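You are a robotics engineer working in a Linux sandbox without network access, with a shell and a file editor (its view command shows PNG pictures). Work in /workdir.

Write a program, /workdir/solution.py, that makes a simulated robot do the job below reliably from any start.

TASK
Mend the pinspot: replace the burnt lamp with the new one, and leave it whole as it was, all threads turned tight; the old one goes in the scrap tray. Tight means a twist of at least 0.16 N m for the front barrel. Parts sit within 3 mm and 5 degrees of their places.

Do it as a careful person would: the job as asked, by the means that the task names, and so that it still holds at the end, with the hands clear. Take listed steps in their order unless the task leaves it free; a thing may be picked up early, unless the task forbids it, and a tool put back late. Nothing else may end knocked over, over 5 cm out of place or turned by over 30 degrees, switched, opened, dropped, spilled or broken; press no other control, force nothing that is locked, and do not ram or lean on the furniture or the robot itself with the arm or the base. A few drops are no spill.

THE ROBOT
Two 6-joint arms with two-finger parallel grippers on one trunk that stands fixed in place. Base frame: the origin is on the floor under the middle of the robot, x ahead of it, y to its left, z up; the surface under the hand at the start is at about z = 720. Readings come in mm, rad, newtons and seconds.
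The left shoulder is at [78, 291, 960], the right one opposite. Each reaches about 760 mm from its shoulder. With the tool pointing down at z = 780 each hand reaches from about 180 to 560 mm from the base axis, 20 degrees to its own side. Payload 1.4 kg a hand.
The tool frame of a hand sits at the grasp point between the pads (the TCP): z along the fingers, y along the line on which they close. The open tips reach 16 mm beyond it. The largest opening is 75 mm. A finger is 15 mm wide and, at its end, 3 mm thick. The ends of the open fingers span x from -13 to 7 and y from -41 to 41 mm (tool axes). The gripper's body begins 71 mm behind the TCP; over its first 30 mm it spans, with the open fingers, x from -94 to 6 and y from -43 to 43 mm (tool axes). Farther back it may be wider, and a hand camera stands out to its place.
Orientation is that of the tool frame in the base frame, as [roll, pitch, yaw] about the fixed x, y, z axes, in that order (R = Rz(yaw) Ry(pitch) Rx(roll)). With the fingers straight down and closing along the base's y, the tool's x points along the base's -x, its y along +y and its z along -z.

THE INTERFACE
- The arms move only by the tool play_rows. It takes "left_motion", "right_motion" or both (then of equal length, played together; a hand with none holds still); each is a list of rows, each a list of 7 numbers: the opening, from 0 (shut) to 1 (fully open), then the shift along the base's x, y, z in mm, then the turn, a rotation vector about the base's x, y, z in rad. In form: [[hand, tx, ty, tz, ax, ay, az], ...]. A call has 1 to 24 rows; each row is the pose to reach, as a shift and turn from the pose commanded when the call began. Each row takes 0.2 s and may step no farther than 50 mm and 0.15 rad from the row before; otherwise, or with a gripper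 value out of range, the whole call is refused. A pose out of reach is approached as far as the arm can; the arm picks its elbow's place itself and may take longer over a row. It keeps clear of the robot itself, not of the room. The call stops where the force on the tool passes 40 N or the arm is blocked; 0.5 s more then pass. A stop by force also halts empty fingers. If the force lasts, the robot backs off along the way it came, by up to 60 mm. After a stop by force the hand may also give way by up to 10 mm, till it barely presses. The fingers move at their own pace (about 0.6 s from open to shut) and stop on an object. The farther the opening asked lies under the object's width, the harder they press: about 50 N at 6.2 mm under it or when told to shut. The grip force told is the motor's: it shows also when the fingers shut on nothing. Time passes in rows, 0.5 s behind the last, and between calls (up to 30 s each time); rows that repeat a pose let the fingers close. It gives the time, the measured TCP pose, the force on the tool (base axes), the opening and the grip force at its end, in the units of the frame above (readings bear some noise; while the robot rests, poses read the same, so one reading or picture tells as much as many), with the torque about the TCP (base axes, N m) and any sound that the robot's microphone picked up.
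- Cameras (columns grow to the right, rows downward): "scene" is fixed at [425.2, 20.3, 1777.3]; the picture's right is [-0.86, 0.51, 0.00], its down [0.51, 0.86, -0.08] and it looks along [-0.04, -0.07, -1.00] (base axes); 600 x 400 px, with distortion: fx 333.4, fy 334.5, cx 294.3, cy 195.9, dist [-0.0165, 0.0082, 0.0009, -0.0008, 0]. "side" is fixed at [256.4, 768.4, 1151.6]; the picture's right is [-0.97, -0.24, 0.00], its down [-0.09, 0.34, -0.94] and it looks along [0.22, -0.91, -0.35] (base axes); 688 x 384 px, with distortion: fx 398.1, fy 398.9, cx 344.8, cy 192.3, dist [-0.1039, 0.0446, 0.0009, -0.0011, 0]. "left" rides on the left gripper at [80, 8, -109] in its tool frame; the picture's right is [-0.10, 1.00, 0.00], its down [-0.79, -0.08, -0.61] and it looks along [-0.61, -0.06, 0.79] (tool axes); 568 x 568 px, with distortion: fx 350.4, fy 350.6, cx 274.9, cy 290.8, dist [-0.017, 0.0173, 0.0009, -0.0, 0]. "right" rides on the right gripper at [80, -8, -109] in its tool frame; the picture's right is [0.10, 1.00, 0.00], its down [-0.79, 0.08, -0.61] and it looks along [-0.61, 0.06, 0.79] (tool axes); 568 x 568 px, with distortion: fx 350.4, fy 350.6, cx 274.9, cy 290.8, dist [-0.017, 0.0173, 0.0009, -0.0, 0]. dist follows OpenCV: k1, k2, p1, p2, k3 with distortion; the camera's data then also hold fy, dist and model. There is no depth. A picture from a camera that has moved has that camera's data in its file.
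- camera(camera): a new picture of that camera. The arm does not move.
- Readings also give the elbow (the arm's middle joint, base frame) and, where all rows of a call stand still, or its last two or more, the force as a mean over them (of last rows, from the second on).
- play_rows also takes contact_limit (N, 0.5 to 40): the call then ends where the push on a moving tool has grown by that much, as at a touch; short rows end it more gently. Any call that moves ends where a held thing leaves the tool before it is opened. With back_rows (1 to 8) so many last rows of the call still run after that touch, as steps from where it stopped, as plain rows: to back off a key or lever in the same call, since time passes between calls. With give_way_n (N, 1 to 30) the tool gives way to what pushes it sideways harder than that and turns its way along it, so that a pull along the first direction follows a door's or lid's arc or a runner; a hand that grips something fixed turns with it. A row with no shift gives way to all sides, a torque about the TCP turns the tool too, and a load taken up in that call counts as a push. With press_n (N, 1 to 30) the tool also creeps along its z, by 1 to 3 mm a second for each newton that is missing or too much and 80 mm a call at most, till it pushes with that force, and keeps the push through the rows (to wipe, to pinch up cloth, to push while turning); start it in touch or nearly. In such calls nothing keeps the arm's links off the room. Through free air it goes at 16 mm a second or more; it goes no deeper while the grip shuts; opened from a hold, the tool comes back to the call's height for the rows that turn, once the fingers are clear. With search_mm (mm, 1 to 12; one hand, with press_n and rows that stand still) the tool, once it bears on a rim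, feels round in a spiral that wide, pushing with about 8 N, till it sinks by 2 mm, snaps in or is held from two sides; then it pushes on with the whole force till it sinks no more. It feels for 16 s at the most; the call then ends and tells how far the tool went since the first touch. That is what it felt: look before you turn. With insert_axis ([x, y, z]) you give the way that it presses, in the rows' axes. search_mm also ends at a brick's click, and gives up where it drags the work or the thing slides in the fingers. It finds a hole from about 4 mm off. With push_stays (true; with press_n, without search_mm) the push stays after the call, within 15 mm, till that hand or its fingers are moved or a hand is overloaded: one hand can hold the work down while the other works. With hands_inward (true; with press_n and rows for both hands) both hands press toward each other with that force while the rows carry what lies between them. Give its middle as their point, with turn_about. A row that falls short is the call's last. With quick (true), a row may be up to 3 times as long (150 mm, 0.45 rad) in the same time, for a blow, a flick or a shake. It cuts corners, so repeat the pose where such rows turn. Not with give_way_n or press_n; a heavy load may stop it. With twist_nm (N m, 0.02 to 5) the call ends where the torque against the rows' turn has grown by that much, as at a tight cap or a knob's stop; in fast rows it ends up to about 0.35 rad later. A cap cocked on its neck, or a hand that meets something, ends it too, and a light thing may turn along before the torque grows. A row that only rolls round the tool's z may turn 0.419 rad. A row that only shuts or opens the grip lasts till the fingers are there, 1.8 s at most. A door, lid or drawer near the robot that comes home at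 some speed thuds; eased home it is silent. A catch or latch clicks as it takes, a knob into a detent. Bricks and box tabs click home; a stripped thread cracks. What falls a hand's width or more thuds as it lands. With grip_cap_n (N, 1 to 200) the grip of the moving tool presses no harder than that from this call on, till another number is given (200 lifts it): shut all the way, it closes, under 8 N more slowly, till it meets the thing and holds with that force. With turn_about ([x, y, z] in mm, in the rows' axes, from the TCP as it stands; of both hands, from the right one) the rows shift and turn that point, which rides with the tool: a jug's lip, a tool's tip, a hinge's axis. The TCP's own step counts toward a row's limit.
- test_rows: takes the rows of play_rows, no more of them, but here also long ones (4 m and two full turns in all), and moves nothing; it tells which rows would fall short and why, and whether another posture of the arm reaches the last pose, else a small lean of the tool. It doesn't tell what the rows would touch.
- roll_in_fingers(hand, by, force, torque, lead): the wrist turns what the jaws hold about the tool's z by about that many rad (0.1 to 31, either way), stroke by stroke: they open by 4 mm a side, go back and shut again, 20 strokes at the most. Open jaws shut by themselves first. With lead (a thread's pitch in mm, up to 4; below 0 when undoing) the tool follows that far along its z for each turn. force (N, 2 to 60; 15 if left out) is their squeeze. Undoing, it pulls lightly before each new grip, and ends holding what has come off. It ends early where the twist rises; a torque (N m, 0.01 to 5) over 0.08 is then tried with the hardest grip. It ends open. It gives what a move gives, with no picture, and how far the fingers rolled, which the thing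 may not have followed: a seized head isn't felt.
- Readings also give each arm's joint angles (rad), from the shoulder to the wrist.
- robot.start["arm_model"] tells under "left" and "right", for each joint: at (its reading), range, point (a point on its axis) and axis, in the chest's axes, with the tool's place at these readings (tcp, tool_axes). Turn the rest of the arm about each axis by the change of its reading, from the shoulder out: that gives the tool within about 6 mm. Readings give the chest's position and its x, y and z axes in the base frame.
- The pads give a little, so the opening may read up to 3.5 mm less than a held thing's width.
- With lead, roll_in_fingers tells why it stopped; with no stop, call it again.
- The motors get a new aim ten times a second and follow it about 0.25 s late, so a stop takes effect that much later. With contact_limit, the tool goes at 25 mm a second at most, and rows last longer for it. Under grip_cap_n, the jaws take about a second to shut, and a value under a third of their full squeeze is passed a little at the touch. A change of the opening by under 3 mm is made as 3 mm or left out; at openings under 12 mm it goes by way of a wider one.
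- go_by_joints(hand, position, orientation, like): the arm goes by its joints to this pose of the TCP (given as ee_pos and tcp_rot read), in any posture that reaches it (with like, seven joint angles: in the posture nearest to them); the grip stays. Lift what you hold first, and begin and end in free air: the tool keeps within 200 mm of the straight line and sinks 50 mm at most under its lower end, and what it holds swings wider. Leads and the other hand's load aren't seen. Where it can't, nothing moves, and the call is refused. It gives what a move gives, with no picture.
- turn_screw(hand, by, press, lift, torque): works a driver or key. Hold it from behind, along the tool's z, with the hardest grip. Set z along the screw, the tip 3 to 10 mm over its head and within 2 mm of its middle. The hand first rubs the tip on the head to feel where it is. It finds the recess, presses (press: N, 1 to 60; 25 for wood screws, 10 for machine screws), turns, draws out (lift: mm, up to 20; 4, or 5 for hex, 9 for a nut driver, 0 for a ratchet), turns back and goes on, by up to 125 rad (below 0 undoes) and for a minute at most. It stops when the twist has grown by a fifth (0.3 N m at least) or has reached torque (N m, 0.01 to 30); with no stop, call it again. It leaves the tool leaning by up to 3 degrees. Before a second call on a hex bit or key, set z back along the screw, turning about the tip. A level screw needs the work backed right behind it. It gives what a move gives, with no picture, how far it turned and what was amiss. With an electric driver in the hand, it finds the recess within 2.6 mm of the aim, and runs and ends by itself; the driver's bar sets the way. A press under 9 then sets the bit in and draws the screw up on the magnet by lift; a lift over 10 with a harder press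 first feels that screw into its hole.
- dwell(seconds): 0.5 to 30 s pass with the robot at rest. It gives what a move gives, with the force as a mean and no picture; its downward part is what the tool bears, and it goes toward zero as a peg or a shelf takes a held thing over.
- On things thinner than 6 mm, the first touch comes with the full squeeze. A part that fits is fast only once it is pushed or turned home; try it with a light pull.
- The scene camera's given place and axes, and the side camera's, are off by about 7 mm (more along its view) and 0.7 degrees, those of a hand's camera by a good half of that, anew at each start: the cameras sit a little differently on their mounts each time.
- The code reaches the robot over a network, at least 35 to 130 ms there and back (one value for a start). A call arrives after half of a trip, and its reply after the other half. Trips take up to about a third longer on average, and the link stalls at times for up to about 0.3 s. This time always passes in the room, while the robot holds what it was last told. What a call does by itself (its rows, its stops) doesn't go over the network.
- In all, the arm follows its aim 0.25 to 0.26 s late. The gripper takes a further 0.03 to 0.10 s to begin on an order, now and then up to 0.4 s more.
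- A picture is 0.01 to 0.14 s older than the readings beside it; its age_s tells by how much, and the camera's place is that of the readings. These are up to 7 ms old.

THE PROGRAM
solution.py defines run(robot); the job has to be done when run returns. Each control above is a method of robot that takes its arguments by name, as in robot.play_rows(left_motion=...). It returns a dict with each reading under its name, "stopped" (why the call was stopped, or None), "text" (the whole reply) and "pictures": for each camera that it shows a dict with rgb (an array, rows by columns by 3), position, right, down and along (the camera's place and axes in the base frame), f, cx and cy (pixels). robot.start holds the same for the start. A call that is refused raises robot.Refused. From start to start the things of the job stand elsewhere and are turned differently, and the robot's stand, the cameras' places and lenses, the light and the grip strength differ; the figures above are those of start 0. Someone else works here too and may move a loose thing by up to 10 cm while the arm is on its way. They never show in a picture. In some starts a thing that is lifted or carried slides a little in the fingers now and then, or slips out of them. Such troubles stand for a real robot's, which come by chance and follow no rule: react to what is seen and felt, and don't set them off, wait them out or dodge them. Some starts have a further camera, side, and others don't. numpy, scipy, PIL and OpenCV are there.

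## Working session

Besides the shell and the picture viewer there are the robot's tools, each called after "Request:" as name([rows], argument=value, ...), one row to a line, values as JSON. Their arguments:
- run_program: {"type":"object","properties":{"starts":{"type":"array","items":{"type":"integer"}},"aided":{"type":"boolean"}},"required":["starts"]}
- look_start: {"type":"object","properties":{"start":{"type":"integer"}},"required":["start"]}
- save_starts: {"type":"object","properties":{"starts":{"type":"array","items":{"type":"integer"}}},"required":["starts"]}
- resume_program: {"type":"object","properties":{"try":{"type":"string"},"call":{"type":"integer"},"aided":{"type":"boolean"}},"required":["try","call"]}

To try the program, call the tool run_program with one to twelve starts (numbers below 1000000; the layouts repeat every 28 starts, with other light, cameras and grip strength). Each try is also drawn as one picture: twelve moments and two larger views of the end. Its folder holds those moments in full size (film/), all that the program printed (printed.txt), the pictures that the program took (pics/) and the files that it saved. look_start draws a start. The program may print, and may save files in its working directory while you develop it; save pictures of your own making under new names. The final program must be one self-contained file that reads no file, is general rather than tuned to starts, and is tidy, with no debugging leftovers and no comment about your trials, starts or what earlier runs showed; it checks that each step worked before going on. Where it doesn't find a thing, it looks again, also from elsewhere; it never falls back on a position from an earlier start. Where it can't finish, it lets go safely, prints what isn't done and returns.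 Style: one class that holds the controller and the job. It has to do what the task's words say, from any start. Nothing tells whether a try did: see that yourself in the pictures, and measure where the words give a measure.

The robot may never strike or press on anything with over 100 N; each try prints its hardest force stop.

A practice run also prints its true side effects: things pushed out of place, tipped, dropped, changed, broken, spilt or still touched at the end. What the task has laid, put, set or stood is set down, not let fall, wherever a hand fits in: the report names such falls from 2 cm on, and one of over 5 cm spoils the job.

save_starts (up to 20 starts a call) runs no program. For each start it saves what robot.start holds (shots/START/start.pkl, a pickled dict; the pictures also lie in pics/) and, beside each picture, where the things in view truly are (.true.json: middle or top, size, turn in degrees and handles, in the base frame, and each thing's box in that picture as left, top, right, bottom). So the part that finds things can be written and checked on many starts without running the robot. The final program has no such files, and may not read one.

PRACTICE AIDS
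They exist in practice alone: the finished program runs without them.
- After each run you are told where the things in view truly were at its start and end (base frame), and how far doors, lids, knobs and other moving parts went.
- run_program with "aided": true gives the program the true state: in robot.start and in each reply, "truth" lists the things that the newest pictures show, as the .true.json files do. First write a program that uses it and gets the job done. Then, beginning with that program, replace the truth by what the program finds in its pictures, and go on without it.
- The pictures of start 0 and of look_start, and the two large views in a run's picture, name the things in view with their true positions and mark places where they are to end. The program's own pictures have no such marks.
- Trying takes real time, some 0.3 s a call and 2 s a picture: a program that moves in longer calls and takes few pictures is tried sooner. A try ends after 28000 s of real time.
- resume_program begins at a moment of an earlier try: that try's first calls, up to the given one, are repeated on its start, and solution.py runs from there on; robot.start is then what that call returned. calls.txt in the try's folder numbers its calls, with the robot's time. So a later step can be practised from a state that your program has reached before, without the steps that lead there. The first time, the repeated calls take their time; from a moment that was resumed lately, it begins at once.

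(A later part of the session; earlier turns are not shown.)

```bash
cd /workdir && sed -n 1,520p final.py
```

```text
"""Mend the pinspot: open it, change the lamp, close it again.

The motors' readings are off by degrees, so each arm first calibrates its hand camera on its own
fingers and its joints on the pinspot. From then on every part is placed by fitting its outline in
the hand camera's pictures, on the table as well as in the fingers. Lengths are in mm.
"""
from itertools import chain, product
from types import SimpleNamespace as Record

import cv2
import numpy as np
from scipy.ndimage import binary_fill_holes, map_coordinates
from scipy.optimize import least_squares
from scipy.spatial.transform import Rotation

DEG = np.pi / 180
X, Y, UP = np.eye(3)
TABLE = 720.0
TIGHT = 0.16  # N m
STIFFNESS = np.array([80e3, 80e3, 80e3, 10e3, 10e3, 10e3])  # of the joints, in N mm a radian
FORWARD, SIDEWAYS = (0, 25, -25, 50, -50), (-90, 90, -75, 75, -105, 105)  # turns of the hand from the way its arm points
JOINTS = [0, 1, 3, 4, 5, 6]  # the third of the seven readings belongs to no joint


# ---------------------------------------------------------------- rotations and arm kinematics

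def norm(v):
    return np.linalg.norm(v, axis=-1)


def unit(v):
    return v / np.maximum(norm(v), 1e-12)[..., None]


def cross(a, b):
    return a[..., [1, 2, 0]] * b[..., [2, 0, 1]] - a[..., [2, 0, 1]] * b[..., [1, 2, 0]]


def wrap(angle):
    return (angle + np.pi) % (2 * np.pi) - np.pi


def heading(v):
    return np.arctan2(v[1], v[0])


def level(azimuth):
    return np.array([np.cos(azimuth), np.sin(azimuth), 0.0])


def rotation(vector):
    return cv2.Rodrigues(np.asarray(vector, float))[0]


def turn_of(matrix):
    return Rotation.from_matrix(matrix).as_rotvec()


def swing(a, b):
    """The least rotation that takes direction a to direction b."""
    axis = cross(a, b)
    return rotation(unit(axis) * np.arctan2(norm(axis), a @ b))


def leaning(azimuth, lean):
    """Tool axes with the fingers tipped from straight down toward the azimuth, the camera behind."""
    return rotation(UP * azimuth) @ rotation(-Y * lean) @ np.diag([-1.0, 1.0, -1.0])


def forward(arm, q):
    """Tool place, tool axes and Jacobian at these joint angles."""
    R, t, points, axes = np.eye(3), np.zeros(3), np.empty((6, 3)), np.empty((6, 3))
    for i in range(6):
        points[i], axes[i] = R @ arm.points[i] + t, R @ arm.axes[i]
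        R = R @ rotation(arm.axes[i] * (q[i] - arm.rest[i]))
        t = points[i] - R @ arm.points[i]
    p = R @ arm.tcp + t
    return p, R @ arm.frame, np.vstack([cross(axes, p - points).T, axes.T])


def inverse(arm, p, R, q):
    """Joint angles near q that give this pose, or None."""
    scale = np.array([.005] * 3 + [1] * 3)
    for _ in range(30):
        p0, R0, J = forward(arm, q)
        error, J = np.r_[p - p0, turn_of(R @ R0.T)] * scale, J * scale[:, None]
        if norm(error) < 3e-5:
            return q
        step = np.linalg.solve(J.T @ J + 1e-4 * np.eye(6), J.T @ error)
        q = q + step * min(1, .5 / abs(step).max())
        q[2] = max(q[2], .02)
    return None


def true_pose(arm, q):
    p, R, _ = forward(arm, q + arm.offsets)
    return p + arm.shift, R


def leeway(arm, q):
    """How far a posture keeps from the joints' limits, from a straight elbow, and from a wrist bent hard at long reach."""
    return np.r_[q - arm.limits[:, 0], arm.limits[:, 1] - q, q[2] - .42, 1.1 + .35 * q[2] - q[3]]


def posture(arm, p, R, q=None, margin=.04):
    """The joint readings at which the tool truly has this pose, or None if it is out of reach."""
    if any(norm(p - place) < 30 and norm(turn_of(R @ axes.T)) < .3 for place, axes in arm.shunned):
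        return None
    q = inverse(arm, p - arm.shift, R, (arm.rest if q is None else q) + arm.offsets)
    return None if q is None or leeway(arm, q - arm.offsets).min() < margin else q - arm.offsets


def nearest(arm, p, R, q):
    """The posture for this pose; if there is none, one that gives up some of the turn to keep the place."""
    def misfit(q):
        place, axes = true_pose(arm, q)
        return np.r_[place - p, 40 * turn_of(axes @ R.T), 1000 * np.minimum(leeway(arm, q), 0)]
    exact = posture(arm, p, R, q, 0)
    return least_squares(misfit, q, max_nfev=12).x if exact is None else exact


def eased(count):
    """Shares of a move for so many rows, speeding up and slowing down over a few of them."""
    i = np.arange(count) + .5
    speed = np.minimum(np.minimum(i, count - i), 4)
    return np.cumsum(speed) / speed.sum()


# ---------------------------------------------------------------- pictures and edge fitting
# An edge sample is a row: point (3), tangent (3), outward direction (3), kind of step.

BRIGHTER, DARKER, ANY = 1, -1, 0  # what the outside of an edge is, beside its inside
UNSEEN, WOOD, DARK, PALE, AMBER, RED = range(6)


def sort_colours(rgb, warmth):
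    """Name each pixel's colour, taking the picture's wood, of about this warmth, as the measure of its light and cast."""
    logs = np.log(cv2.GaussianBlur(rgb, (0, 0), .8) + 6)
    warm, red, grey = logs[..., 0] - logs[..., 2], logs[..., 0] - logs[..., 1], rgb.mean(2)
    redness, light = warmth / 3, 135
    for width in (.15, .1, .1):
        wood = (abs(warm - warmth) < width) & (grey > 60) & (red < .3)
        if wood.sum() > 5000:
            warmth, redness, light = (np.median(x[wood]) for x in (warm, red, grey))
    colours = np.where(grey < .62 * light, DARK, PALE)
    colours[(warm > warmth - .17) & (grey > .3 * light)] = WOOD
    lit = rgb[..., 0] > .35 * light
    colours[lit & (warm > warmth + .55)] = AMBER
    colours[lit & (red > redness + .25) & (warm - warmth < 1.3 * (red - redness))] = RED
    return colours.astype(np.uint8), warmth


def make_view(picture, wood=.4):
    rgb = cv2.GaussianBlur(np.asarray(picture["rgb"], np.float32), (0, 0), .6)
    warmth = cv2.GaussianBlur(rgb[..., 0] - rgb[..., 2], (0, 0), .6)
    axes = np.array([picture["right"], picture["down"], picture["along"]], float).T
    colours, wood = sort_colours(rgb, wood)
    return Record(grey=rgb.mean(2), warmth=warmth, colours=colours, wood=wood, blind=np.zeros(rgb.shape[:2], bool),
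                  place=np.array(picture["position"], float), axes=Rotation.from_matrix(axes).as_matrix(),
                  focal=np.array([picture["f"], picture.get("fy", picture["f"])]),
                  centre=np.array([picture["cx"], picture["cy"]]),
                  dist=np.array(picture.get("dist", [0] * 5), float))


def project(view, points):
    local = (points - view.place) @ view.axes
    depth = np.maximum(local[..., 2], 1e-3)
    x, y = np.clip(local[..., 0] / depth, -9, 9), np.clip(local[..., 1] / depth, -9, 9)
    k1, k2, p1, p2, k3 = view.dist
    r2 = np.minimum(x * x + y * y, 2.5)
    gain = 1 + r2 * (k1 + r2 * (k2 + r2 * k3))
    return np.stack([x * gain + 2 * p1 * x * y + p2 * (r2 + 2 * x * x),
                     y * gain + 2 * p2 * x * y + p1 * (r2 + 2 * y * y)], -1) * view.focal + view.centre


def sight(view, pixel, height):
    """The point at this height that the pixel shows."""
    plain = (np.reshape(pixel, (1, 1, 2)) - view.centre) / view.focal
    ray = view.axes @ np.r_[cv2.undistortPoints(plain, np.eye(3), view.dist).ravel(), 1]
    return view.place + ray * (height - view.place[2]) / ray[2]


def pick(image, pixels, outside=0):
    """The image's values at the nearest pixels."""
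    i = np.round(pixels).astype(int)
    x, y = np.clip(i[..., 0], 0, image.shape[1] - 1), np.clip(i[..., 1], 0, image.shape[0] - 1)
    return np.where((x == i[..., 0]) & (y == i[..., 1]), image[y, x], outside)


def shadow(view, hulls, grow=0):
    """The pixels covered by these convex bodies."""
    mask = np.zeros(view.grey.shape, np.uint8)
    for hull in hulls:
        cv2.fillConvexPoly(mask, cv2.convexHull(np.round(project(view, hull)).astype(np.int32)), 1)
    return cv2.dilate(mask, np.ones((2 * grow + 1,) * 2, np.uint8)) > 0


def masked(view, hulls):
    """The view with these convex bodies blanked out as well."""
    return Record(**{**vars(view), "blind": view.blind | shadow(view, hulls, 4)})


def line(a, b, outward, kind, count):
    a, b = np.array(a, float), np.array(b, float)
    share = (np.arange(count)[:, None] + .5) / count
    return np.c_[a + share * (b - a), np.tile(np.r_[unit(b - a), outward, kind], (count, 1))]


def hidden(profile, points, eye):
    """Which points does a solid of revolution about z hide from the eye?"""
    way = points[:, None] + unit(eye - points)[:, None] * np.arange(3, 160, 3.)[:, None]
    radius = np.interp(way[..., 2], profile[:, 1] + 1e-6 * np.arange(len(profile)), profile[:, 0], 0, 0)
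    return (np.hypot(way[..., 0], way[..., 1]) < radius - .3).any(1)


def outline(profile, eye, spacing=2.5):
    """Edge samples of a solid of revolution about z. Its profile runs from the foot to the top in
    rows of radius, height and a mark: 0 for no edge, 1 for the outline only, 2 for a visible ring."""
    r, z, mark = profile.T
    steps = np.diff(profile[:, :2], axis=0)
    nr, nz = unit(steps)[:, 1], -unit(steps)[:, 0]
    reach, toward = np.hypot(eye[0], eye[1]), heading(eye)
    rows = []
    for i in range(len(steps)):
        lever = nr[i] * r[i] - nz[i] * (eye[2] - z[i])
        if mark[i] and mark[i + 1] and abs(lever) < nr[i] * reach and norm(steps[i]) > spacing:
            for side in (-1, 1):
                e = level(toward + side * np.arccos(lever / (nr[i] * reach)))
                rows.append(line(e * r[i] + UP * z[i], e * r[i + 1] + UP * z[i + 1], e * nr[i] + UP * nz[i],
                                 ANY, int(norm(steps[i]) / spacing)))
        if i and mark[i]:
            angle = np.linspace(-np.pi, np.pi, 2 * int(np.pi * r[i] / spacing) + 1, endpoint=False)
            below, above = (nr[k] * (reach * np.cos(angle) - r[i]) + nz[k] * (eye[2] - z[i]) > 0 for k in (i - 1, i))
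            convex = nr[i - 1] * nz[i] - nz[i - 1] * nr[i] > 0
            e = level(0)[None] * np.cos(toward + angle)[:, None] + Y * np.sin(toward + angle)[:, None]
            ring = np.c_[e * r[i] + UP * z[i], cross(UP, e), e * (nr[i - 1] + nr[i]) + UP * (nz[i - 1] + nz[i]), 0 * angle]
            ring[below & above, 6:9] = (e * steps[i, 0] + UP * steps[i, 1])[below & above]
            rows.append(ring[(below != above) & convex | below & above & (mark[i] == 2)])
    rows = np.vstack(rows)
    return rows[~hidden(profile, rows[:, :3], eye)]


def image_edges(view, model, p, R):
    """The model's edge samples that are in sight: points, pixels, outward normals and kinds."""
    rows = model((view.place - p) @ R)
    points = p + rows[:, :3] @ R.T
    pixels = project(view, points)
    along = project(view, points + .5 * rows[:, 3:6] @ R.T) - pixels
    out = project(view, points + .5 * rows[:, 6:9] @ R.T) - pixels
    normals = unit(along[:, ::-1] * [1, -1])
    normals *= np.where((normals * out).sum(1) < 0, -1, 1)[:, None]
    seen = ~pick(view.blind, pixels, True) & (pixels > 3).all(1) & (pixels < np.array(view.grey.shape[::-1]) - 4).all(1)
    return points[seen], pixels[seen], normals[seen], rows[seen, 9]


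def find_edges(view, pixels, normals, kinds, span):
    """How far along its normal each edge truly lies, and whether there is one."""
    offsets = np.arange(-span - 1, span + 1.01, .5)
    at = pixels[:, None] + offsets[:, None] * normals[:, None]
    at = at + np.array([-1, 0, 1])[:, None, None, None] * (normals[:, ::-1] * [-1, 1])[:, None]
    grey, warmth = (map_coordinates(image, [at[..., 1], at[..., 0]], order=1, mode="nearest").mean(0)
                    for image in (view.grey, view.warmth))
    grey, warmth, offsets = grey[:, 2:] - grey[:, :-2], warmth[:, 2:] - warmth[:, :-2], offsets[1:-1]
    step = np.where(kinds[:, None] == ANY, np.hypot(grey, warmth), grey * kinds[:, None])
    k = np.argmax((step * np.exp(-.5 * (offsets / (1.2 * span)) ** 2))[:, 1:-1], 1) + 1
    a, b, c = (step[np.arange(len(k)), k + j] for j in (-1, 0, 1))
    shift = offsets[k] + .25 * (a - c) / np.minimum(a - 2 * b + c, -1e-6)
    return shift - .18 * kinds, (b >= a) & (b >= c) & (b > 5)  # blur shifts an edge to its dark side


def trust(shifts, turns, frame=np.eye(3)):
    """The information matrix of a pose known to these spreads along and about the frame's axes."""
    both = np.kron(np.eye(2), frame)
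    return both @ np.diag(np.r_[np.ones(3) * shifts, np.ones(3) * turns * DEG] ** -2.) @ both.T


def fit_pose(sightings, p, R, prior, spans=(8, 5, 3, 2, 2), centre=None):
    """Fit a pose to the edges in (view, model) pairs. The prior holds about the centre pose.
    The score is the share of edge samples that are met."""
    p0, R0 = centre or (p, R)
    fit = Record(p=p, R=R, score=0.0, count=0, information=np.zeros((6, 6)))
    for span in spans:
        slopes, gaps, total = [np.zeros((0, 6))], [np.zeros(0)], 0
        for view, model in sightings:
            points, pixels, normals, kinds = image_edges(view, model, fit.p, fit.R)
            if len(points):
                gap, found = find_edges(view, pixels, normals, kinds, span)
                slope = np.stack([((project(view, points + .1 * e) - pixels) * normals).sum(1) * 10 for e in np.eye(3)], 1)
                slopes.append(np.c_[slope, cross(points - fit.p, slope)][found])
                gaps.append(gap[found])
                total += len(points)
        J, gap, x = np.vstack(slopes), np.concatenate(gaps), np.zeros(6)
        off = np.r_[fit.p - p0, turn_of(fit.R @ R0.T)]
        for width in (max(span * .6, 1), max(span * .35, .6), max(span * .25, .5), max(span * .25, .5)):
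            weight = 2 / (1 + ((J @ x - gap) / width) ** 2) ** 2
            fit.information = J.T @ (J * weight[:, None])
            x = np.linalg.solve(fit.information + prior, J.T @ (weight * gap) - prior @ off)
        fit.p, fit.R = fit.p + x[:3], rotation(x[3:]) @ fit.R
        fit.count = int((abs(J @ x - gap) < 1).sum())
        fit.score = fit.count / max(total, 30)
    return fit


def best_shift(view, model, p, R, shifts):
    """Of these shifts of the model, the one that lays it best on the picture's edges, and how well."""
    points, _, normals, kinds = image_edges(view, model, p, R)
    if len(points) < 10:
        return np.zeros(3), 0.0
    keep = slice(None, None, 1 + len(points) // 100)
    soft = cv2.GaussianBlur(np.log(view.grey + 15), (0, 0), 2)
    gy, gx = np.where(view.blind, 0, np.gradient(soft))
    pixels = project(view, points[keep] + shifts[:, None])
    step = pick(gx, pixels) * normals[keep, 0] + pick(gy, pixels) * normals[keep, 1]
    merit = np.clip(np.where(kinds[keep] == ANY, abs(step), step * kinds[keep]), -.02, .1).mean(1)
    return shifts[merit.argmax()], merit.max()


def lattice(frame, spans, steps):
    """Shifts along the frame's axes, up to the spans both ways."""
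    ticks = [np.arange(-(span // step), span // step + 1) * step for span, step in zip(spans, steps)]
    return np.stack(np.meshgrid(*ticks), -1).reshape(-1, 3) @ frame.T


# ---------------------------------------------------------------- the shapes of things

# Corners of a finger in tool axes, y counted outward from its pad.
FINGER = np.array([[5.4, 0, 15.9], [-8, 0, 15.1], [-38.6, .5, -28], [8, 1.6, 13.2], [8.2, 6.3, -14.3],
                   [8.5, 18.8, -44.6], [8.5, 22, -64], [-64, 0, -64], [-64, 22, -64]])
PALM = np.array([[9, y, z] for y in (-48, 0, 48) for z in (-58, -110)], float)

# Profiles of the round parts, and the heights at which they sit on the pinspot.
LAMP = np.array([[0, 0, 0], [8, 0, 1], [8, 20, 1], [13.4, 26.8, 1], [17.05, 35.8, 1], [17.05, 46.7, 1], [0, 46.7, 0]])
STACK = np.array([[0, 0, 0], [22.7, 0, 1], [22.7, 55.3, 2], [22.7, 67.4, 1], [21.5, 68.6, 1], [0, 68.6, 0]])
TUBE = np.array([[0, 0, 0], [17.6, 0, 2], [22.7, 0, 1], [22.7, 55.3, 1], [17.6, 55.3, 2], [0, 55.3, 0]])
LENS = np.array([[0, 0, 0], [17.2, 0, 2], [17.2, 6.7, 0], [22.5, 6.7, 1], [22.5, 19.2, 1], [21.7, 20, 1], [18, 20, 2], [0, 20, 0]])
BARREL = np.array([[0, 0, 0], [27.4, 0, 1], [28.05, .7, 1], [28.05, 91.3, 1], [27.4, 92, 1], [0, 92, 0]])
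SOCKET = np.array([[0, 59, 0], [28, 59, 0], [28, 60, 0], [23, 60, 2], [23, 69.3, 1], [17.4, 69.3, 0], [17.4, 75.6, 1],
                   [8.65, 75.6, 2], [0, 75.6, 0]])
HOUSING = np.array([[0, 12, 0], [31, 12, 0], [31, 59, 0], [0, 59, 0]])
KNOBS = np.array([[x, y, z] for x in (-16, 16) for y in (-47, 47) for z in (12, 52)], float)
SOCKET_TOP = 75.6
LAMP_LIES = 75.5 * DEG  # the tilt of a lamp on its side
RING = np.array([level(angle) for angle in np.arange(24) * np.pi / 12])


def fingers(opening):
    return [FINGER * [1, side, 1] + Y * side * opening / 2 for side in (-1, 1)]


def finger_edges(opening, origin):
    rows = []
    for side, (tip, heel, root, nail, joint, knuckle, *_) in zip((-1, 1), fingers(opening)):
        rows += [line(nail, joint, Y * side, BRIGHTER, 12), line(joint, knuckle, Y * side, BRIGHTER, 12),
                 line(.7 * tip + .3 * nail, .3 * tip + .7 * nail, UP, BRIGHTER, 3)]
        if opening > 50:
            rows += [line(tip, heel, -Y * side, BRIGHTER, 6), line(heel, root, -Y * side, BRIGHTER, 16)]
    rows = np.vstack(rows)
    rows[:, :3] -= origin + .05 * rows[:, 6:9]
    return lambda eye: rows


def plate_edges(eye):
    """The pinspot's foot plate, with its rounded edges, and the label on it."""
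    rows = []
    for out, half, length in ((X, 60, 71), (-X, 60, 71), (Y, 75, 56), (-Y, 75, 56)):
        along = cross(UP, out)
        core = out * (half - 3) + UP * (5 if eye @ out > half else 9.3)
        normal = unit(cross(along, eye - core))
        normal *= np.sign(normal @ out)
        rows.append(line(core + 3 * normal - along * length, core + 3 * normal + along * length, normal, BRIGHTER, 30))
    for x, out in ((-54, -X), (-38, X)):
        rows.append(line([x, -33, 12.5], [x, 33, 12.5], out, DARKER, 16))
    for out in (Y, -Y):
        rows.append(line(out * 35 + [-52, 0, 12.5], out * 35 + [-40, 0, 12.5], out, DARKER, 6))
    return np.vstack(rows)


def block_edges(eye):
    """The top of the lamp's block, and the hole in it."""
    rows = [line(30 * (out - cross(UP, out)), 30 * (out + cross(UP, out)), out, DARKER, 14) for out in (X, Y, -X, -Y)]
    rows += [line(9 * out - cross(UP, out), 9 * out + cross(UP, out), out, BRIGHTER, 1) for out in RING]
    return np.vstack(rows) + np.r_[0, 0, 18, np.zeros(7)]


def round_edges(profile, sunk=0):
    """The edge model of a round part, less a length at its foot that is out of sight."""
    def model(eye):
        rows = outline(profile, eye, profile[:, 0].max() / 10)
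        return rows[rows[:, 2] >= sunk]
    return model


def girth(profile, height):
    return 2 * np.interp(height, profile[1:-1, 1], profile[1:-1, 0])


def round_hull(profile, p, R):
    """Points on the rings of a round part."""
    return p + np.vstack([RING * r + UP * z for r, z, _ in profile[1:-1]]) @ R.T


def round_pieces(profile, p, R):
    """A round part as convex pieces."""
    points = round_hull(profile, p, R)
    return [points[i:i + 2 * len(RING)] for i in range(0, len(points) - len(RING), len(RING))]


def pinspot_edges(parts):
    """The edge model of the pinspot with these parts on it."""
    def model(eye):
        rows = plate_edges(eye)
        way = rows[:, None, :3] + unit(eye - rows[:, :3])[:, None] * np.arange(0, 120, 4.)[:, None]
        rows = rows[~((way > KNOBS.min(0)) & (way < KNOBS.max(0))).all(2).any(1) & ~hidden(HOUSING, rows[:, :3], eye)]
        rows = np.vstack([rows[~hidden(SOCKET, rows[:, :3], eye)], outline(SOCKET, eye)])
        for part in parts:
            rows = rows[~hidden(part.profile + [.6, part.seat, 0], rows[:, :3], eye)]
            if part.profile is BARREL:
                barrel = outline(BARREL + [0, part.seat, 0], eye, 4)
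                barrel[:, 9] = BRIGHTER
                rows = np.vstack([rows[(rows[:, 2] < 20)], barrel[barrel[:, 2] > part.seat + 25]])
        return rows
    return model


def hand_points(opening):
    """Points all over the hand, its camera and its wrist, in tool axes."""
    share = np.linspace(0, 1, 7)[:, None]
    points = [f[a] + share * (f[b] - f[a]) for f in fingers(opening)
              for a, b in ((0, 1), (1, 2), (3, 4), (4, 5), (2, 7), (5, 6), (7, 8))]
    points.append(lattice(np.eye(3), (52, 48, 20), (13, 12, 20)) + [-44, 0, -86])
    points.append(lattice(np.eye(3), (20, 30, 20), (20, 15, 20)) + [84, 0, -116])
    points.append(lattice(np.eye(3), (45, 45, 50), (22.5, 22.5, 50)) + [0, 0, -170])
    return np.vstack(points)


# ---------------------------------------------------------------- maps of the table

CELL = 3.0
CELLS = np.stack(np.meshgrid(np.arange(90, 900, CELL), np.arange(-690, 690, CELL), indexing="ij"), -1)


def cell_of(points):
    """Column and row of the map's cell under each point."""
    return ((points[..., :2] - CELLS[0, 0]) / CELL)[..., ::-1]


def disc(radius):
    return cv2.getStructuringElement(cv2.MORPH_ELLIPSE, (2 * int(radius / CELL) + 1,) * 2)


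def from_above(view, height=TABLE, image=None):
    """The view's colours, or another image of it, laid out on a level plane."""
    points = np.dstack([CELLS, np.full(CELLS.shape[:2], height)])
    laid = pick(np.where(view.blind, UNSEEN, view.colours if image is None else image), project(view, points), UNSEEN)
    steep = norm(CELLS - view.place[:2]) < 3 * (view.place[2] - height)
    return np.where(steep & ((points - view.place) @ view.axes[:, 2] > 30), laid, UNSEEN)


def ring_mean(values, inner, outer):
    """For each cell, the mean of the values between two distances from it."""
    reach = int(outer / CELL)
    distance = np.hypot(*np.mgrid[-reach:reach + 1, -reach:reach + 1]) * CELL
    ring = (distance >= inner) & (distance <= outer)
    return cv2.filter2D(values.astype(np.float32), -1, ring / ring.sum())


def peaks(merit, least, count, apart):
    """The best cells of a map that lie this far apart."""
    merit = merit.copy()
    for _ in range(count):
        i = np.unravel_index(merit.argmax(), merit.shape)
        if merit[i] > least:
            yield i
        merit[norm(CELLS - CELLS[i]) < apart] = least


def find_rectangles(colours, colour, halves, count):
    """The likeliest places and turns for a rectangle of this colour with wood all round it."""
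    evidence = (colours == colour).astype(np.float32) - (colours == WOOD)
    reach = int((norm(np.array(halves)) + 18) / CELL)
    offsets = np.stack(np.mgrid[-reach:reach + 1, -reach:reach + 1], -1) * CELL
    yaws, merits = np.arange(-90, 90, 5) * DEG, []
    for yaw in yaws:
        outside = (abs(offsets @ rotation(UP * yaw)[:2, :2]) - halves).max(-1)
        inner, border = outside < 0, (outside >= 0) & (outside < 15)
        merits.append(cv2.filter2D(evidence, -1, inner / inner.sum() - border / border.sum()) / 2)
    best, turns = np.max(merits, 0), yaws[np.argmax(merits, 0)]
    return [Record(p=np.r_[CELLS[i], TABLE], R=rotation(UP * turns[i]), score=best[i]) for i in peaks(best, .3, count, min(halves))]


def find_block(view):
    """The lamp's block is as brown as the table: it is told by its dark hole and its edges."""
    grey = from_above(view, TABLE + 18, view.grey)
    seen, light = ring_mean(grey > 0, 0, 26) > .9, np.log(grey + 10)
    fits = [fit_pose([(view, block_edges)], np.r_[CELLS[i], TABLE], rotation(UP * yaw * DEG), trust([4, 4, 1.5], [.5, .5, 10]), (5, 3, 2))
            for i in peaks(seen * (ring_mean(light, 12, 26) - ring_mean(light, 0, 7)) * (ring_mean(from_above(view, TABLE + 18) == WOOD, 0, 26) > .8), .25, 2, 30)
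            for yaw in range(0, 90, 15)]
    return max((fit for fit in fits if fit.score > .6 and fit.count > 40), key=lambda fit: fit.score, default=None)


def match_shadow(view, evidence, hulls, reach):
    """How well the bodies' shadow covers a patch of evidence, and at which shift of up to so many pixels."""
    inner = shadow(view, hulls)
    if inner.sum() < 50:
        return -1.0, np.zeros(2)
    grow = int(2 + np.sqrt(inner.sum()) / 10)
    outer = cv2.dilate(inner.astype(np.uint8), np.ones((2 * grow + 1,) * 2, np.uint8))
    x, y, w, h = cv2.boundingRect(outer)
    inner, border = inner[y:y + h, x:x + w], ((outer > 0) & ~inner)[y:y + h, x:x + w]
    patch = np.pad(evidence, reach)[y:y + h + 2 * reach, x:x + w + 2 * reach]
    merits = cv2.matchTemplate(patch, np.float32(inner / inner.sum() - border / max(border.sum(), 1)), cv2.TM_CCORR) / 2
    _, merit, _, at = cv2.minMaxLoc(merits)
    return merit, np.array(at) - reach


def resting_pose(part, place, azimuth, tilt):
    """The pose of a round part that rests with its middle over this place, its top tilted toward the azimuth."""
    R = rotation(UP * azimuth) @ rotation(Y * tilt)
    return place - np.r_[R[:2, 2] * part.profile[-1, 1] / 2, round_hull(part.profile, 0, R)[:, 2].min()], R
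```

```bash
cd /workdir && sed -n 520,900p final.py
```

```text
def own_colours(view, part):
    """The pixels that have the part's colours. What a bright rim encloses goes with it."""
    own = np.isin(view.colours, part.colours)
    return own if DARK in part.colours else binary_fill_holes(own)


def evidence_of(view, part):
    """For each pixel: 1 if it has the part's colours, -1 if it shows the table or the tray."""
    own = own_colours(view, part)
    return ~view.blind * (np.float32(own) - ((view.colours == WOOD) & ~own) - (view.colours == RED))


def coloured_pieces(part, p, R):
    """What shows the colours of a part at this pose. Bare metal that faces sideways mirrors the table instead."""
    if part.profile is STACK or part.profile is TUBE and R[2, 2] > .7:
        return round_pieces(np.maximum(part.profile, [0, 55, 0]), p, R)
    if part.name == "new lamp" and R[2, 2] < -.7:
        return round_pieces(np.minimum(LAMP, [8, 1, 0]), p, R)
    return round_pieces(part.profile, p, R)


def colour_share(view, part, p, R):
    """How much of what is in sight of a part at this pose has its colours."""
    seen = own_colours(view, part)[shadow(view, coloured_pieces(part, p, R)) & ~view.blind]
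    return seen.sum() / max(len(seen), 100)


def middle_of(part, pose):
    return pose.p + pose.R[:, 2] * part.profile[-1, 1] / 2


def shows_ledge(view, middle):
    """Is a standing barrel the right way up? Only its top has a ledge inside, which is lighter than the wall."""
    far = middle + 20.8 * RING[RING @ level(heading(middle - view.place)) > .4]
    ledge, wall = (np.median(pick(view.grey, project(view, far + UP * height))) for height in (36, 42))
    return ledge > 1.5 * wall + 2


def fit_resting(view, part, p, R, pinspot):
    """Fit a part that stands or lies on the table, perhaps propped up by the pinspot's plate. Its merit is
    how well edges and colours bear it out."""
    spine = p + np.linspace(.1, .9, 5)[:, None] * part.profile[-1, 1] * R[:, 2]
    prop = 12 * int((abs((spine - pinspot.p) @ pinspot.R[:, :2]) < [60, 75]).all(1).any())
    prior = trust([6, 6, 2.5 + prop / 2], [.3, .3 + prop * (abs(R[2, 2]) < .9), 12], rotation(UP * heading(R[:, 2])))
    model = round_edges(part.profile)
    fit = fit_pose([(view, model)], p, R, prior, (9, 6) * bool(prop) + (6, 4, 3, 2, 2))
    edges = min(fit.score, fit.count / .6 / len(model((view.place - fit.p) @ fit.R)))
    colour = match_shadow(view, evidence_of(view, part), coloured_pieces(part, fit.p, fit.R), 0)[0]
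    fit.merit = (edges + colour) * (edges > .3 and colour > .3 and -10 < fit.p[2] - p[2] < 10 + prop)
    return fit


def find_round(view, part, where, pinspot):
    """Search these cells of the table for a round part, standing or lying: first by colour, then by its edges."""
    evidence, found = evidence_of(view, part), []
    for tilt in part.tilts:
        poses = [resting_pose(part, UP * TABLE, yaw * DEG, tilt) for yaw in range(0, 360, 20 if 0 < tilt < np.pi else 360)]
        patches = [np.vstack(coloured_pieces(part, *pose)) for pose in poses]
        extent, height = np.ptp(patches[0], axis=0), patches[0][:, 2].mean()
        laid, size = from_above(view, height, evidence), extent.max()
        for i in peaks(where * (ring_mean(laid, 0, extent[1] / 2) - ring_mean(laid, .7 * size, .7 * size + 12)), .35, 6, .7 * size):
            place, guesses = np.r_[CELLS[i], height], []
            for (p, R), patch in zip(poses, patches):
                p = p + place - patch.mean(0)
                merit, shift = match_shadow(view, evidence, coloured_pieces(part, p, R), int(size / 2 * view.focal[0] / norm(p - view.place)))
                guesses.append((merit, p + sight(view, project(view, place) + shift, height) - place, R))
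            found += [fit_resting(view, part, p, R, pinspot) for merit, p, R in sorted(guesses, key=lambda guess: -guess[0])[:3] if merit > .35]
    return [fit for fit in found if fit.merit > .95]

class PinspotRepair:
    """The controller for both arms, and the job."""

    def __init__(self, robot):
        self.robot = robot
        self.left, self.right = (self.make_arm(name, side) for name, side in (("left", 1), ("right", -1)))
        # tilts: the ways it may rest on the table; seat: the height of its foot on the pinspot
        # proud: how far above that it may stop when lowered; lift: how high its foot has to be held
        # waist: where it is gripped; bite: how far toward the fingertips; squeeze: with how many newtons
        # cant, short, dip: its tilt in degrees, its offset toward the arm and its depth as it enters
        self.barrel = Record(name="front barrel", profile=BARREL, colours=(DARK,), tilts=(0, np.pi / 2), seat=60.0, proud=13,
                             lift=170, leans=(25, 32, 39, 46), waist=60, bite=0, squeeze=28, cant=-8, short=3, dip=13)
        self.lens = Record(name="filter lens", profile=LENS, colours=(AMBER, RED), tilts=(0, np.pi / 2, np.pi), seat=118.0, proud=3.5,
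                           lift=160, leans=(25, 32, 39, 46), waist=16, bite=10, squeeze=26, cant=6, short=1.5, dip=2)
        self.stack, self.tube = (Record(name=name, profile=profile, colours=colours, tilts=(0, np.pi / 2), seat=69.4, proud=3.5,
                                        lift=140, leans=(25, 32, 39, 46), waist=29, bite=0, squeeze=26, cant=-6, short=2, dip=6)
                                 for name, profile, colours in (("tube with the lens", STACK, (AMBER, RED)), ("lens tube", TUBE, (PALE,))))
        self.burnt, self.lamp = (Record(name=name, profile=LAMP, colours=(PALE, DARK), tilts=(0, LAMP_LIES, np.pi), seat=60.4, proud=7,
                                        lift=105, leans=(33, 40, 48), waist=41, bite=5, squeeze=35, cant=14, short=1.8, dip=3)
                                 for name in ("burnt lamp", "new lamp"))
        for part in (self.burnt, self.lamp, self.stack, self.tube, self.lens, self.barrel):
            part.arm = self.left if part is self.lamp else self.right
            part.pose = None  # where it was last seen on the table
            part.strays = 0  # how often it has been searched for
        self.parts = [self.burnt, self.lamp, self.stack, self.barrel]  # the lens rides on its tube as long as it will
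        self.fitted = [self.burnt, self.stack, self.barrel]
        self.pinspot = self.tray = self.block = None
        self.working = self.left
        self.bare = np.zeros(CELLS.shape[:2], bool)  # where the table's top has been seen
        self.laid = self.plugged = self.tight = self.snapped = False
        self.read(robot.start)
        for arm in (self.left, self.right):
            arm.goal = arm.q

    def make_arm(self, name, side):
        start = self.robot.start
        model, chest = start["arm_model"][name], np.array(start["chest position"])
        points = np.array(model["point"])[JOINTS] + chest
        camera, p = make_view(start["pictures"][name]), np.array(start[name + "_ee_pos"])
        R = Rotation.from_euler("xyz", start[name + "_tcp_rot"]).as_matrix()
        mount = (camera.place - p) @ R, R.T @ camera.axes
        return Record(name=name, side=side, base=points[0], points=points, axes=unit(np.array(model["axis"])[JOINTS]),
                      rest=np.array(model["at"])[JOINTS], limits=np.array(model["range"])[JOINTS],
                      tcp=np.array(model["tcp"]) + chest, frame=Rotation.from_matrix(np.array(model["tool_axes"]).T).as_matrix(),
                      offsets=np.zeros(6), shift=np.zeros(3), drawn=mount, mount=mount, wood=camera.wood,
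                      jaws=1.0, held=None, grasp=None, lead=np.zeros(3), shunned=[], calibrated=False, retired=False, regrip=False)

    # ------------------------------------------------------------ moving
    # arm.goal is the posture in which the arm would rest, in free air, under its present command.

    def read(self, reply):
        self.reply = reply
        self.snapped |= "snap" in reply["text"].partition("heard:")[2]
        for arm in (self.left, self.right):
            R = Rotation.from_euler("xyz", reply[arm.name + "_tcp_rot"]).as_matrix()
            rough = np.array(reply[arm.name + "_joint angles"])[JOINTS]
            fine = inverse(arm, np.array(reply[arm.name + "_ee_pos"]), R, rough)
            arm.q = rough if fine is None else fine
            arm.p, arm.R = true_pose(arm, arm.q)
            arm.opening, arm.force, arm.torque = (np.array(reply[f"{arm.name}_{key}"]) for key in ("opening", "force", "ft_torque"))

    def play(self, arm, postures, hold=2, **options):
        p0, R0, _ = forward(arm, arm.goal)
        poses = [forward(arm, q) for q in postures]
        rows = [[arm.jaws, *(p - p0), *turn_of(R @ R0.T)] for p, R, _ in poses + poses[-1:] * hold]
        self.read(self.robot.play_rows(**{arm.name + "_motion": np.array(rows).tolist()}, **options))
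        arm.goal, arm.retired = postures[-1], False
        if self.reply["stopped"]:
            self.left.goal, self.right.goal = self.left.q, self.right.q
            if "twist_nm" not in options:
                raise RuntimeError(f"the {arm.name} arm was {self.reply['stopped']}")

    def line(self, arm, p, R, q):
        """Postures along the straight way from posture q to this pose, or None."""
        p0, R0 = true_pose(arm, q)
        turn, way = turn_of(R @ R0.T), [q]
        for share in np.linspace(0, 1, 2 + int(max(norm(p - p0) / 15, norm(turn) / .08)))[1:]:
            way.append(nearest(arm, p0 + share * (p - p0), rotation(share * turn) @ R0, way[-1]))
            if abs(way[-1] - way[-2]).max() > .5 or norm(turn_of(true_pose(arm, way[-1])[1] @ R0.T @ rotation(-share * turn))) > .45:
                return None
        return way

    def follow(self, arm, way, pace=30, hold=2, **options):
        """Go along these postures at up to so many mm a row, gently at both ends of each call."""
        way, poses = np.array(way), [forward(arm, q) for q in way]
        rows = [max(norm(b[0] - a[0]) / pace, norm(turn_of(b[1] @ a[1].T)) / min(.13, pace / 100), abs(dq).max() / .14)
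                for a, b, dq in zip(poses, poses[1:], np.diff(way, axis=0))]
        marks = np.r_[0, np.cumsum(rows)] + 1e-9 * np.arange(len(way))
        calls = int(marks[-1] / 17) + 1
        share = marks[-1] / calls
        for call in range(calls):
            at = (call + eased(int(np.ceil(share + min(4, 1.5 * share))))) * share
            self.play(arm, list(np.array([np.interp(at, marks, angles) for angles in way.T]).T), hold * (call == calls - 1), **options)
            if self.reply["stopped"]:
                return

    def move(self, arm, p, R=None, pace=30, hold=2):
        way = self.line(arm, p, true_pose(arm, arm.goal)[1] if R is None else R, arm.goal)
        if way is None:
            raise RuntimeError(f"the {arm.name} arm does not reach {np.round(p)}")
        self.follow(arm, way, pace, hold)

    def settle(self, arm, p, R, within=.7, tries=5):
        """In free air, take out what friction and sag leave of a move."""
        for _ in range(tries):
            miss, tilt = p - arm.p, norm(turn_of(R @ arm.R.T))
            if norm(miss[:2]) < within and abs(miss[2]) < 1 + 1.5 * within and tilt < (.4 + within) * DEG:
                break
            arm.goal = arm.q
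            self.move(arm, p, R, 8)

    def push(self, arm, force):
        """Lead the command so that the soft joints push upward with this force. A push partly to the side
        needs a shorter lead. Returns False if the lead would still be too long."""
        J = forward(arm, arm.q)[2][:3]
        give = J.T / STIFFNESS[:, None]
        straight = np.linalg.solve(J @ give, UP)
        for lead, share in product((80, 90), np.linspace(0, 1, 21)):
            wanted = force * (UP + share * (straight / straight[2] - UP))
            if norm(true_pose(arm, arm.q + give @ wanted)[0] - arm.p) < lead and norm(wanted) < 33:
                self.follow(arm, [arm.goal, arm.q + give @ wanted], 8, 3)
                return True
        return False

    def rock(self, arm):
        """Rock the hand round by a few degrees about its grasp point, so that a part that has caught on an edge comes free."""
        p, R = true_pose(arm, arm.goal)
        cone = [nearest(arm, p, rotation(level(angle) * (2 + angle / 6) * DEG) @ R, arm.goal) for angle in np.arange(17) * np.pi / 4]
        self.follow(arm, [arm.goal, *cone, arm.goal], 5)

    def zigzag(self, arm, way):
        """Slide the hand along a level way, swaying from side to side, so that a part that rests on a rim finds the opening."""
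        (p, R), across = true_pose(arm, arm.goal), cross(UP, unit(way))
        corners = [p + way * step / 6 + across * 2.5 * (-1) ** step * (step < 6) for step in range(1, 7)]
        self.follow(arm, [arm.goal] + [nearest(arm, corner, R, arm.goal) for corner in corners], 3)

    def relax(self, arm):
        """In touch with something, take the command back to where the hand is."""
        self.follow(arm, [arm.goal, arm.q], 10, 1)

    def set_jaws(self, arm, opening, squeeze=200):
        arm.jaws = opening / 75
        self.play(arm, [arm.goal], 0, grip_cap_n=squeeze)

    def things(self, but=None):
        """Convex hulls of the things whose places are known, lowest first. A lost part may be back on its seat."""
        hulls = [round_hull(part.profile, part.pose.p, part.pose.R) for part in self.parts if part.pose and part is not but]
        for thing, size in ((self.pinspot, (60, 75, 13)), (self.block, (30, 30, 18))):
            if thing:
                hulls.append(thing.p + lattice(thing.R, size, size))
        if self.pinspot:
            hulls.append(self.pinspot.p + KNOBS @ self.pinspot.R.T)
            hulls += [round_hull(profile, self.pinspot.p, self.pinspot.R) for profile in (HOUSING, SOCKET)]
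            hulls += [round_hull(part.profile, *self.seat_of(part)) for part in self.fitted + self.lost() if part is not but]
        return sorted(hulls, key=lambda hull: hull[:, 2].max())

    def heights(self, but=None):
        """How high the things on each cell of the table reach."""
        unknown = ~self.bare & (CELLS[..., 0] > (self.pinspot.p[0] + 90 if self.pinspot else 700))
        unknown = cv2.dilate(cv2.erode(np.uint8(unknown), disc(33)), disc(45))
        # What hides the far side of the table is taken to rise like a board that leans back.
        high = np.float32(np.minimum(np.cumsum(np.maximum.accumulate(unknown), 0) * 2 * CELL, 275))
        high[CELLS[..., 0] < 152] = 115  # the robot's own stand
        tray = [self.tray.p + lattice(self.tray.R, size, size) for size in ((78, 58, 32), (68, 48, 4))] if self.tray else []
        for hull in tray + self.things(but):  # the tray's walls, then the floor between them
            corners = cv2.convexHull(np.round(cell_of(hull)).astype(np.int32))
            cv2.fillConvexPoly(high, corners, hull[:, 2].max() - TABLE)
        return high

    def room(self, arm, poses, high, opening=None, margin=15, loaded=True):
        """The least height of the hand, and of what it holds, over whatever lies within the margin."""
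        points = hand_points(arm.opening if opening is None else opening)
        if arm.held and loaded:
            points = np.vstack([points, round_hull(arm.held.profile, arm.grasp.p, arm.grasp.R)])
        points = np.vstack([p + points @ R.T for p, R in poses])
        below = 0 if high is None else pick(cv2.dilate(high, disc(margin)), cell_of(points))
        return (points[:, 2] - TABLE - below).min()

    def route(self, arm, p, R, high):
        """A clear way to the pose: straight, or else up, across and down. Where it can, it keeps so high that it
        clears a part that has been moved, even if the load slides down in the fingers."""
        here, turned = true_pose(arm, arm.goal)
        end, lower = posture(arm, p, R), None
        if end is None:
            return None
        for height in (0, 830, 880, 920, 950, 975, 1000):
            if 0 < height < min(here[2], p[2]):
                continue
            over = [np.r_[place[:2], max(place[2], height)] for place in (here, p)]
            up, down = self.line(arm, over[0], turned, arm.goal), self.line(arm, over[1], R, end)
            if up is None or down is None:
                continue
            for across in (self.line(arm, over[1], R, up[-1]), list(np.linspace(up[-1], down[-1], 30))):
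                if across and abs(across[-1] - down[-1]).max() < .05:
                    poses = [true_pose(arm, q) for q in across]
                    ends = [true_pose(arm, q) for q in down]
                    if self.room(arm, poses, high) > 15 and self.room(arm, ends, high, margin=3) > 0:
                        if norm(p - here) < 60 or self.room(arm, poses, np.maximum(high, 85)) > (35 if arm.held else 15):
                            return up + across + down[::-1]
                        lower = lower or up + across + down[::-1]
        return lower

    def check_arrival(self, arm, p, R, within):
        """A pose that the hand does not get to is not tried again."""
        if norm(arm.p - p) > within:
            arm.shunned.append((p, R))
            raise RuntimeError(f"the {arm.name} hand does not get to {np.round(p)}")

    def travel(self, arm, p, R, hold=3):
        arm.goal = arm.q
        way = self.route(arm, p, R, self.heights())
        if way is None:
            raise RuntimeError(f"the {arm.name} arm has no clear way to {np.round(p)}")
        self.follow(arm, way, 24 if arm.held else 34, hold)
        if hold:
            self.check_arrival(arm, p, R, 35)

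    def retire(self, arm):
        if not arm.retired:
            self.travel(arm, np.array([235, 400 * arm.side, 950]), leaning(.4 * arm.side, 10 * DEG), 0)
            arm.retired = True

    def other(self, arm):
        return self.left if arm is self.right else self.right

    def use(self, arm):
        self.retire(self.other(arm))
        self.working = arm
        return arm

    def radial(self, arm, place):
        return heading(place - arm.base)

    def seat_of(self, part):
        return self.pinspot.p + self.pinspot.R[:, 2] * part.seat, self.pinspot.R

    # ------------------------------------------------------------ looking

    def aim_view(self, arm, view):
        """Give the view the camera's true place, as far as it is known, and mask the hand in it."""
        view.tool = p, R = true_pose(arm, view.q)
        view.place, view.axes = p + R @ arm.mount[0], R @ arm.mount[1]
        view.blind = shadow(view, [p + hull @ R.T for hull in fingers(view.opening) + [PALM]], 4)
        return view

    def look(self, arm):
        view = make_view(self.robot.camera(camera=arm.name)["pictures"][arm.name], arm.wood)
        arm.wood += (view.wood - arm.wood) / 4
        R = view.axes @ arm.drawn[1].T
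        q = inverse(arm, view.place - R @ arm.drawn[0], R, arm.q)
        view.q, view.opening = arm.q if q is None else q, arm.opening
        return self.aim_view(arm, view)

    def look_at(self, arm, place, distance, azimuth, slopes=(20, 35, 5, 50)):
        """Look at a place from about this far, with the first lean of the tool that can get there."""
        high = self.heights()
        arm.goal, arm.jaws = arm.q, arm.jaws if arm.held else 1.0
        for slope in slopes:
            for turn in (0, .4, -.4):
                R = leaning(azimuth + turn, slope * DEG)
                p = place - R @ (arm.mount[0] + unit(np.array([-.2 if arm.held else -.42, 0, .91])) * distance)
                if p[0] > 175 and self.route(arm, p, R, high):
                    self.travel(arm, p, R)
                    return self.past_load(arm, self.look(arm))
        return None

    def survey(self, arm):
        """Views of the arm's half of the table, one after the other."""
        for x, y in ((430, 130), (380, 330), (560, 300), (580, 80), (420, -60), (400, 500), (260, 200)):
            place = np.array([x, y * arm.side, TABLE])
            view = self.look_at(arm, place, 390, self.radial(arm, place) / 2, (10, 25, 40, -10))
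            if view:
                yield view

    def chart(self, view):
        self.bare |= cv2.morphologyEx(np.uint8(from_above(view) == WOOD), cv2.MORPH_OPEN, np.ones((6, 6))) > 0

    # ------------------------------------------------------------ calibrating

    def calibrate_camera(self, arm):
        """Find where the camera truly sits, from the fingers' edges at three openings."""
        place, axes = arm.drawn
        sightings = []
        for opening, turn in ((75, 0), (0, .2), (38, -.2), (75, .4)):
            arm.jaws = opening / 75
            self.travel(arm, np.array([300, 300 * arm.side, 930]), leaning(turn, 5 * DEG))
            view = self.look(arm)
            view.place, view.axes, view.blind = place, axes, np.zeros_like(view.blind)
            sightings.append((view, finger_edges(arm.opening, place)))
        starts = [best_shift(view, model, place, np.eye(3), lattice(axes, (9, 9, 9), (1.5, 1.5, 3)))[0] for view, model in sightings]
        fit = max((fit_pose(sightings, place + shift, np.eye(3), trust(3, .25), (6, 4, 3, 2, 2), (place, np.eye(3)))
                   for shift in starts), key=lambda fit: fit.score)
        if fit.score < .5:
            raise RuntimeError(f"the {arm.name} camera does not show its fingers")
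        arm.mount = (place + (place - fit.p) @ fit.R, fit.R.T @ axes)

    def fit_pinspot(self, view, guess, doubt, calibrated=True):
        """The pinspot's pose in this view, within some mm of the guess, or None."""
        model = pinspot_edges(self.fitted)
        p, R = np.r_[guess.p[:2], TABLE], rotation(UP * heading(guess.R[:, 0]))
        frame = np.eye(3) if calibrated else view.axes
        p = p + best_shift(view, model, p, R, lattice(frame, (doubt, doubt, 0), (1.5, 1.5, 1)))[0]
        if calibrated:
            fit = fit_pose([(view, model)], p, R, trust([doubt, doubt, 1.5], [.5, .5, 4]), (8, 5, 3, 2, 2))
        else:
            fit = fit_pose([(view, model)], p, R, trust(doubt, 4), (10, 10, 7, 7, 5, 3, 2, 2))
        return fit if fit.score > .55 and fit.count > 35 else None

    def search_pinspot(self, view):
        fits = [self.fit_pinspot(view, Record(p=guess.p, R=guess.R @ rotation(UP * turn)), 15, False)
```

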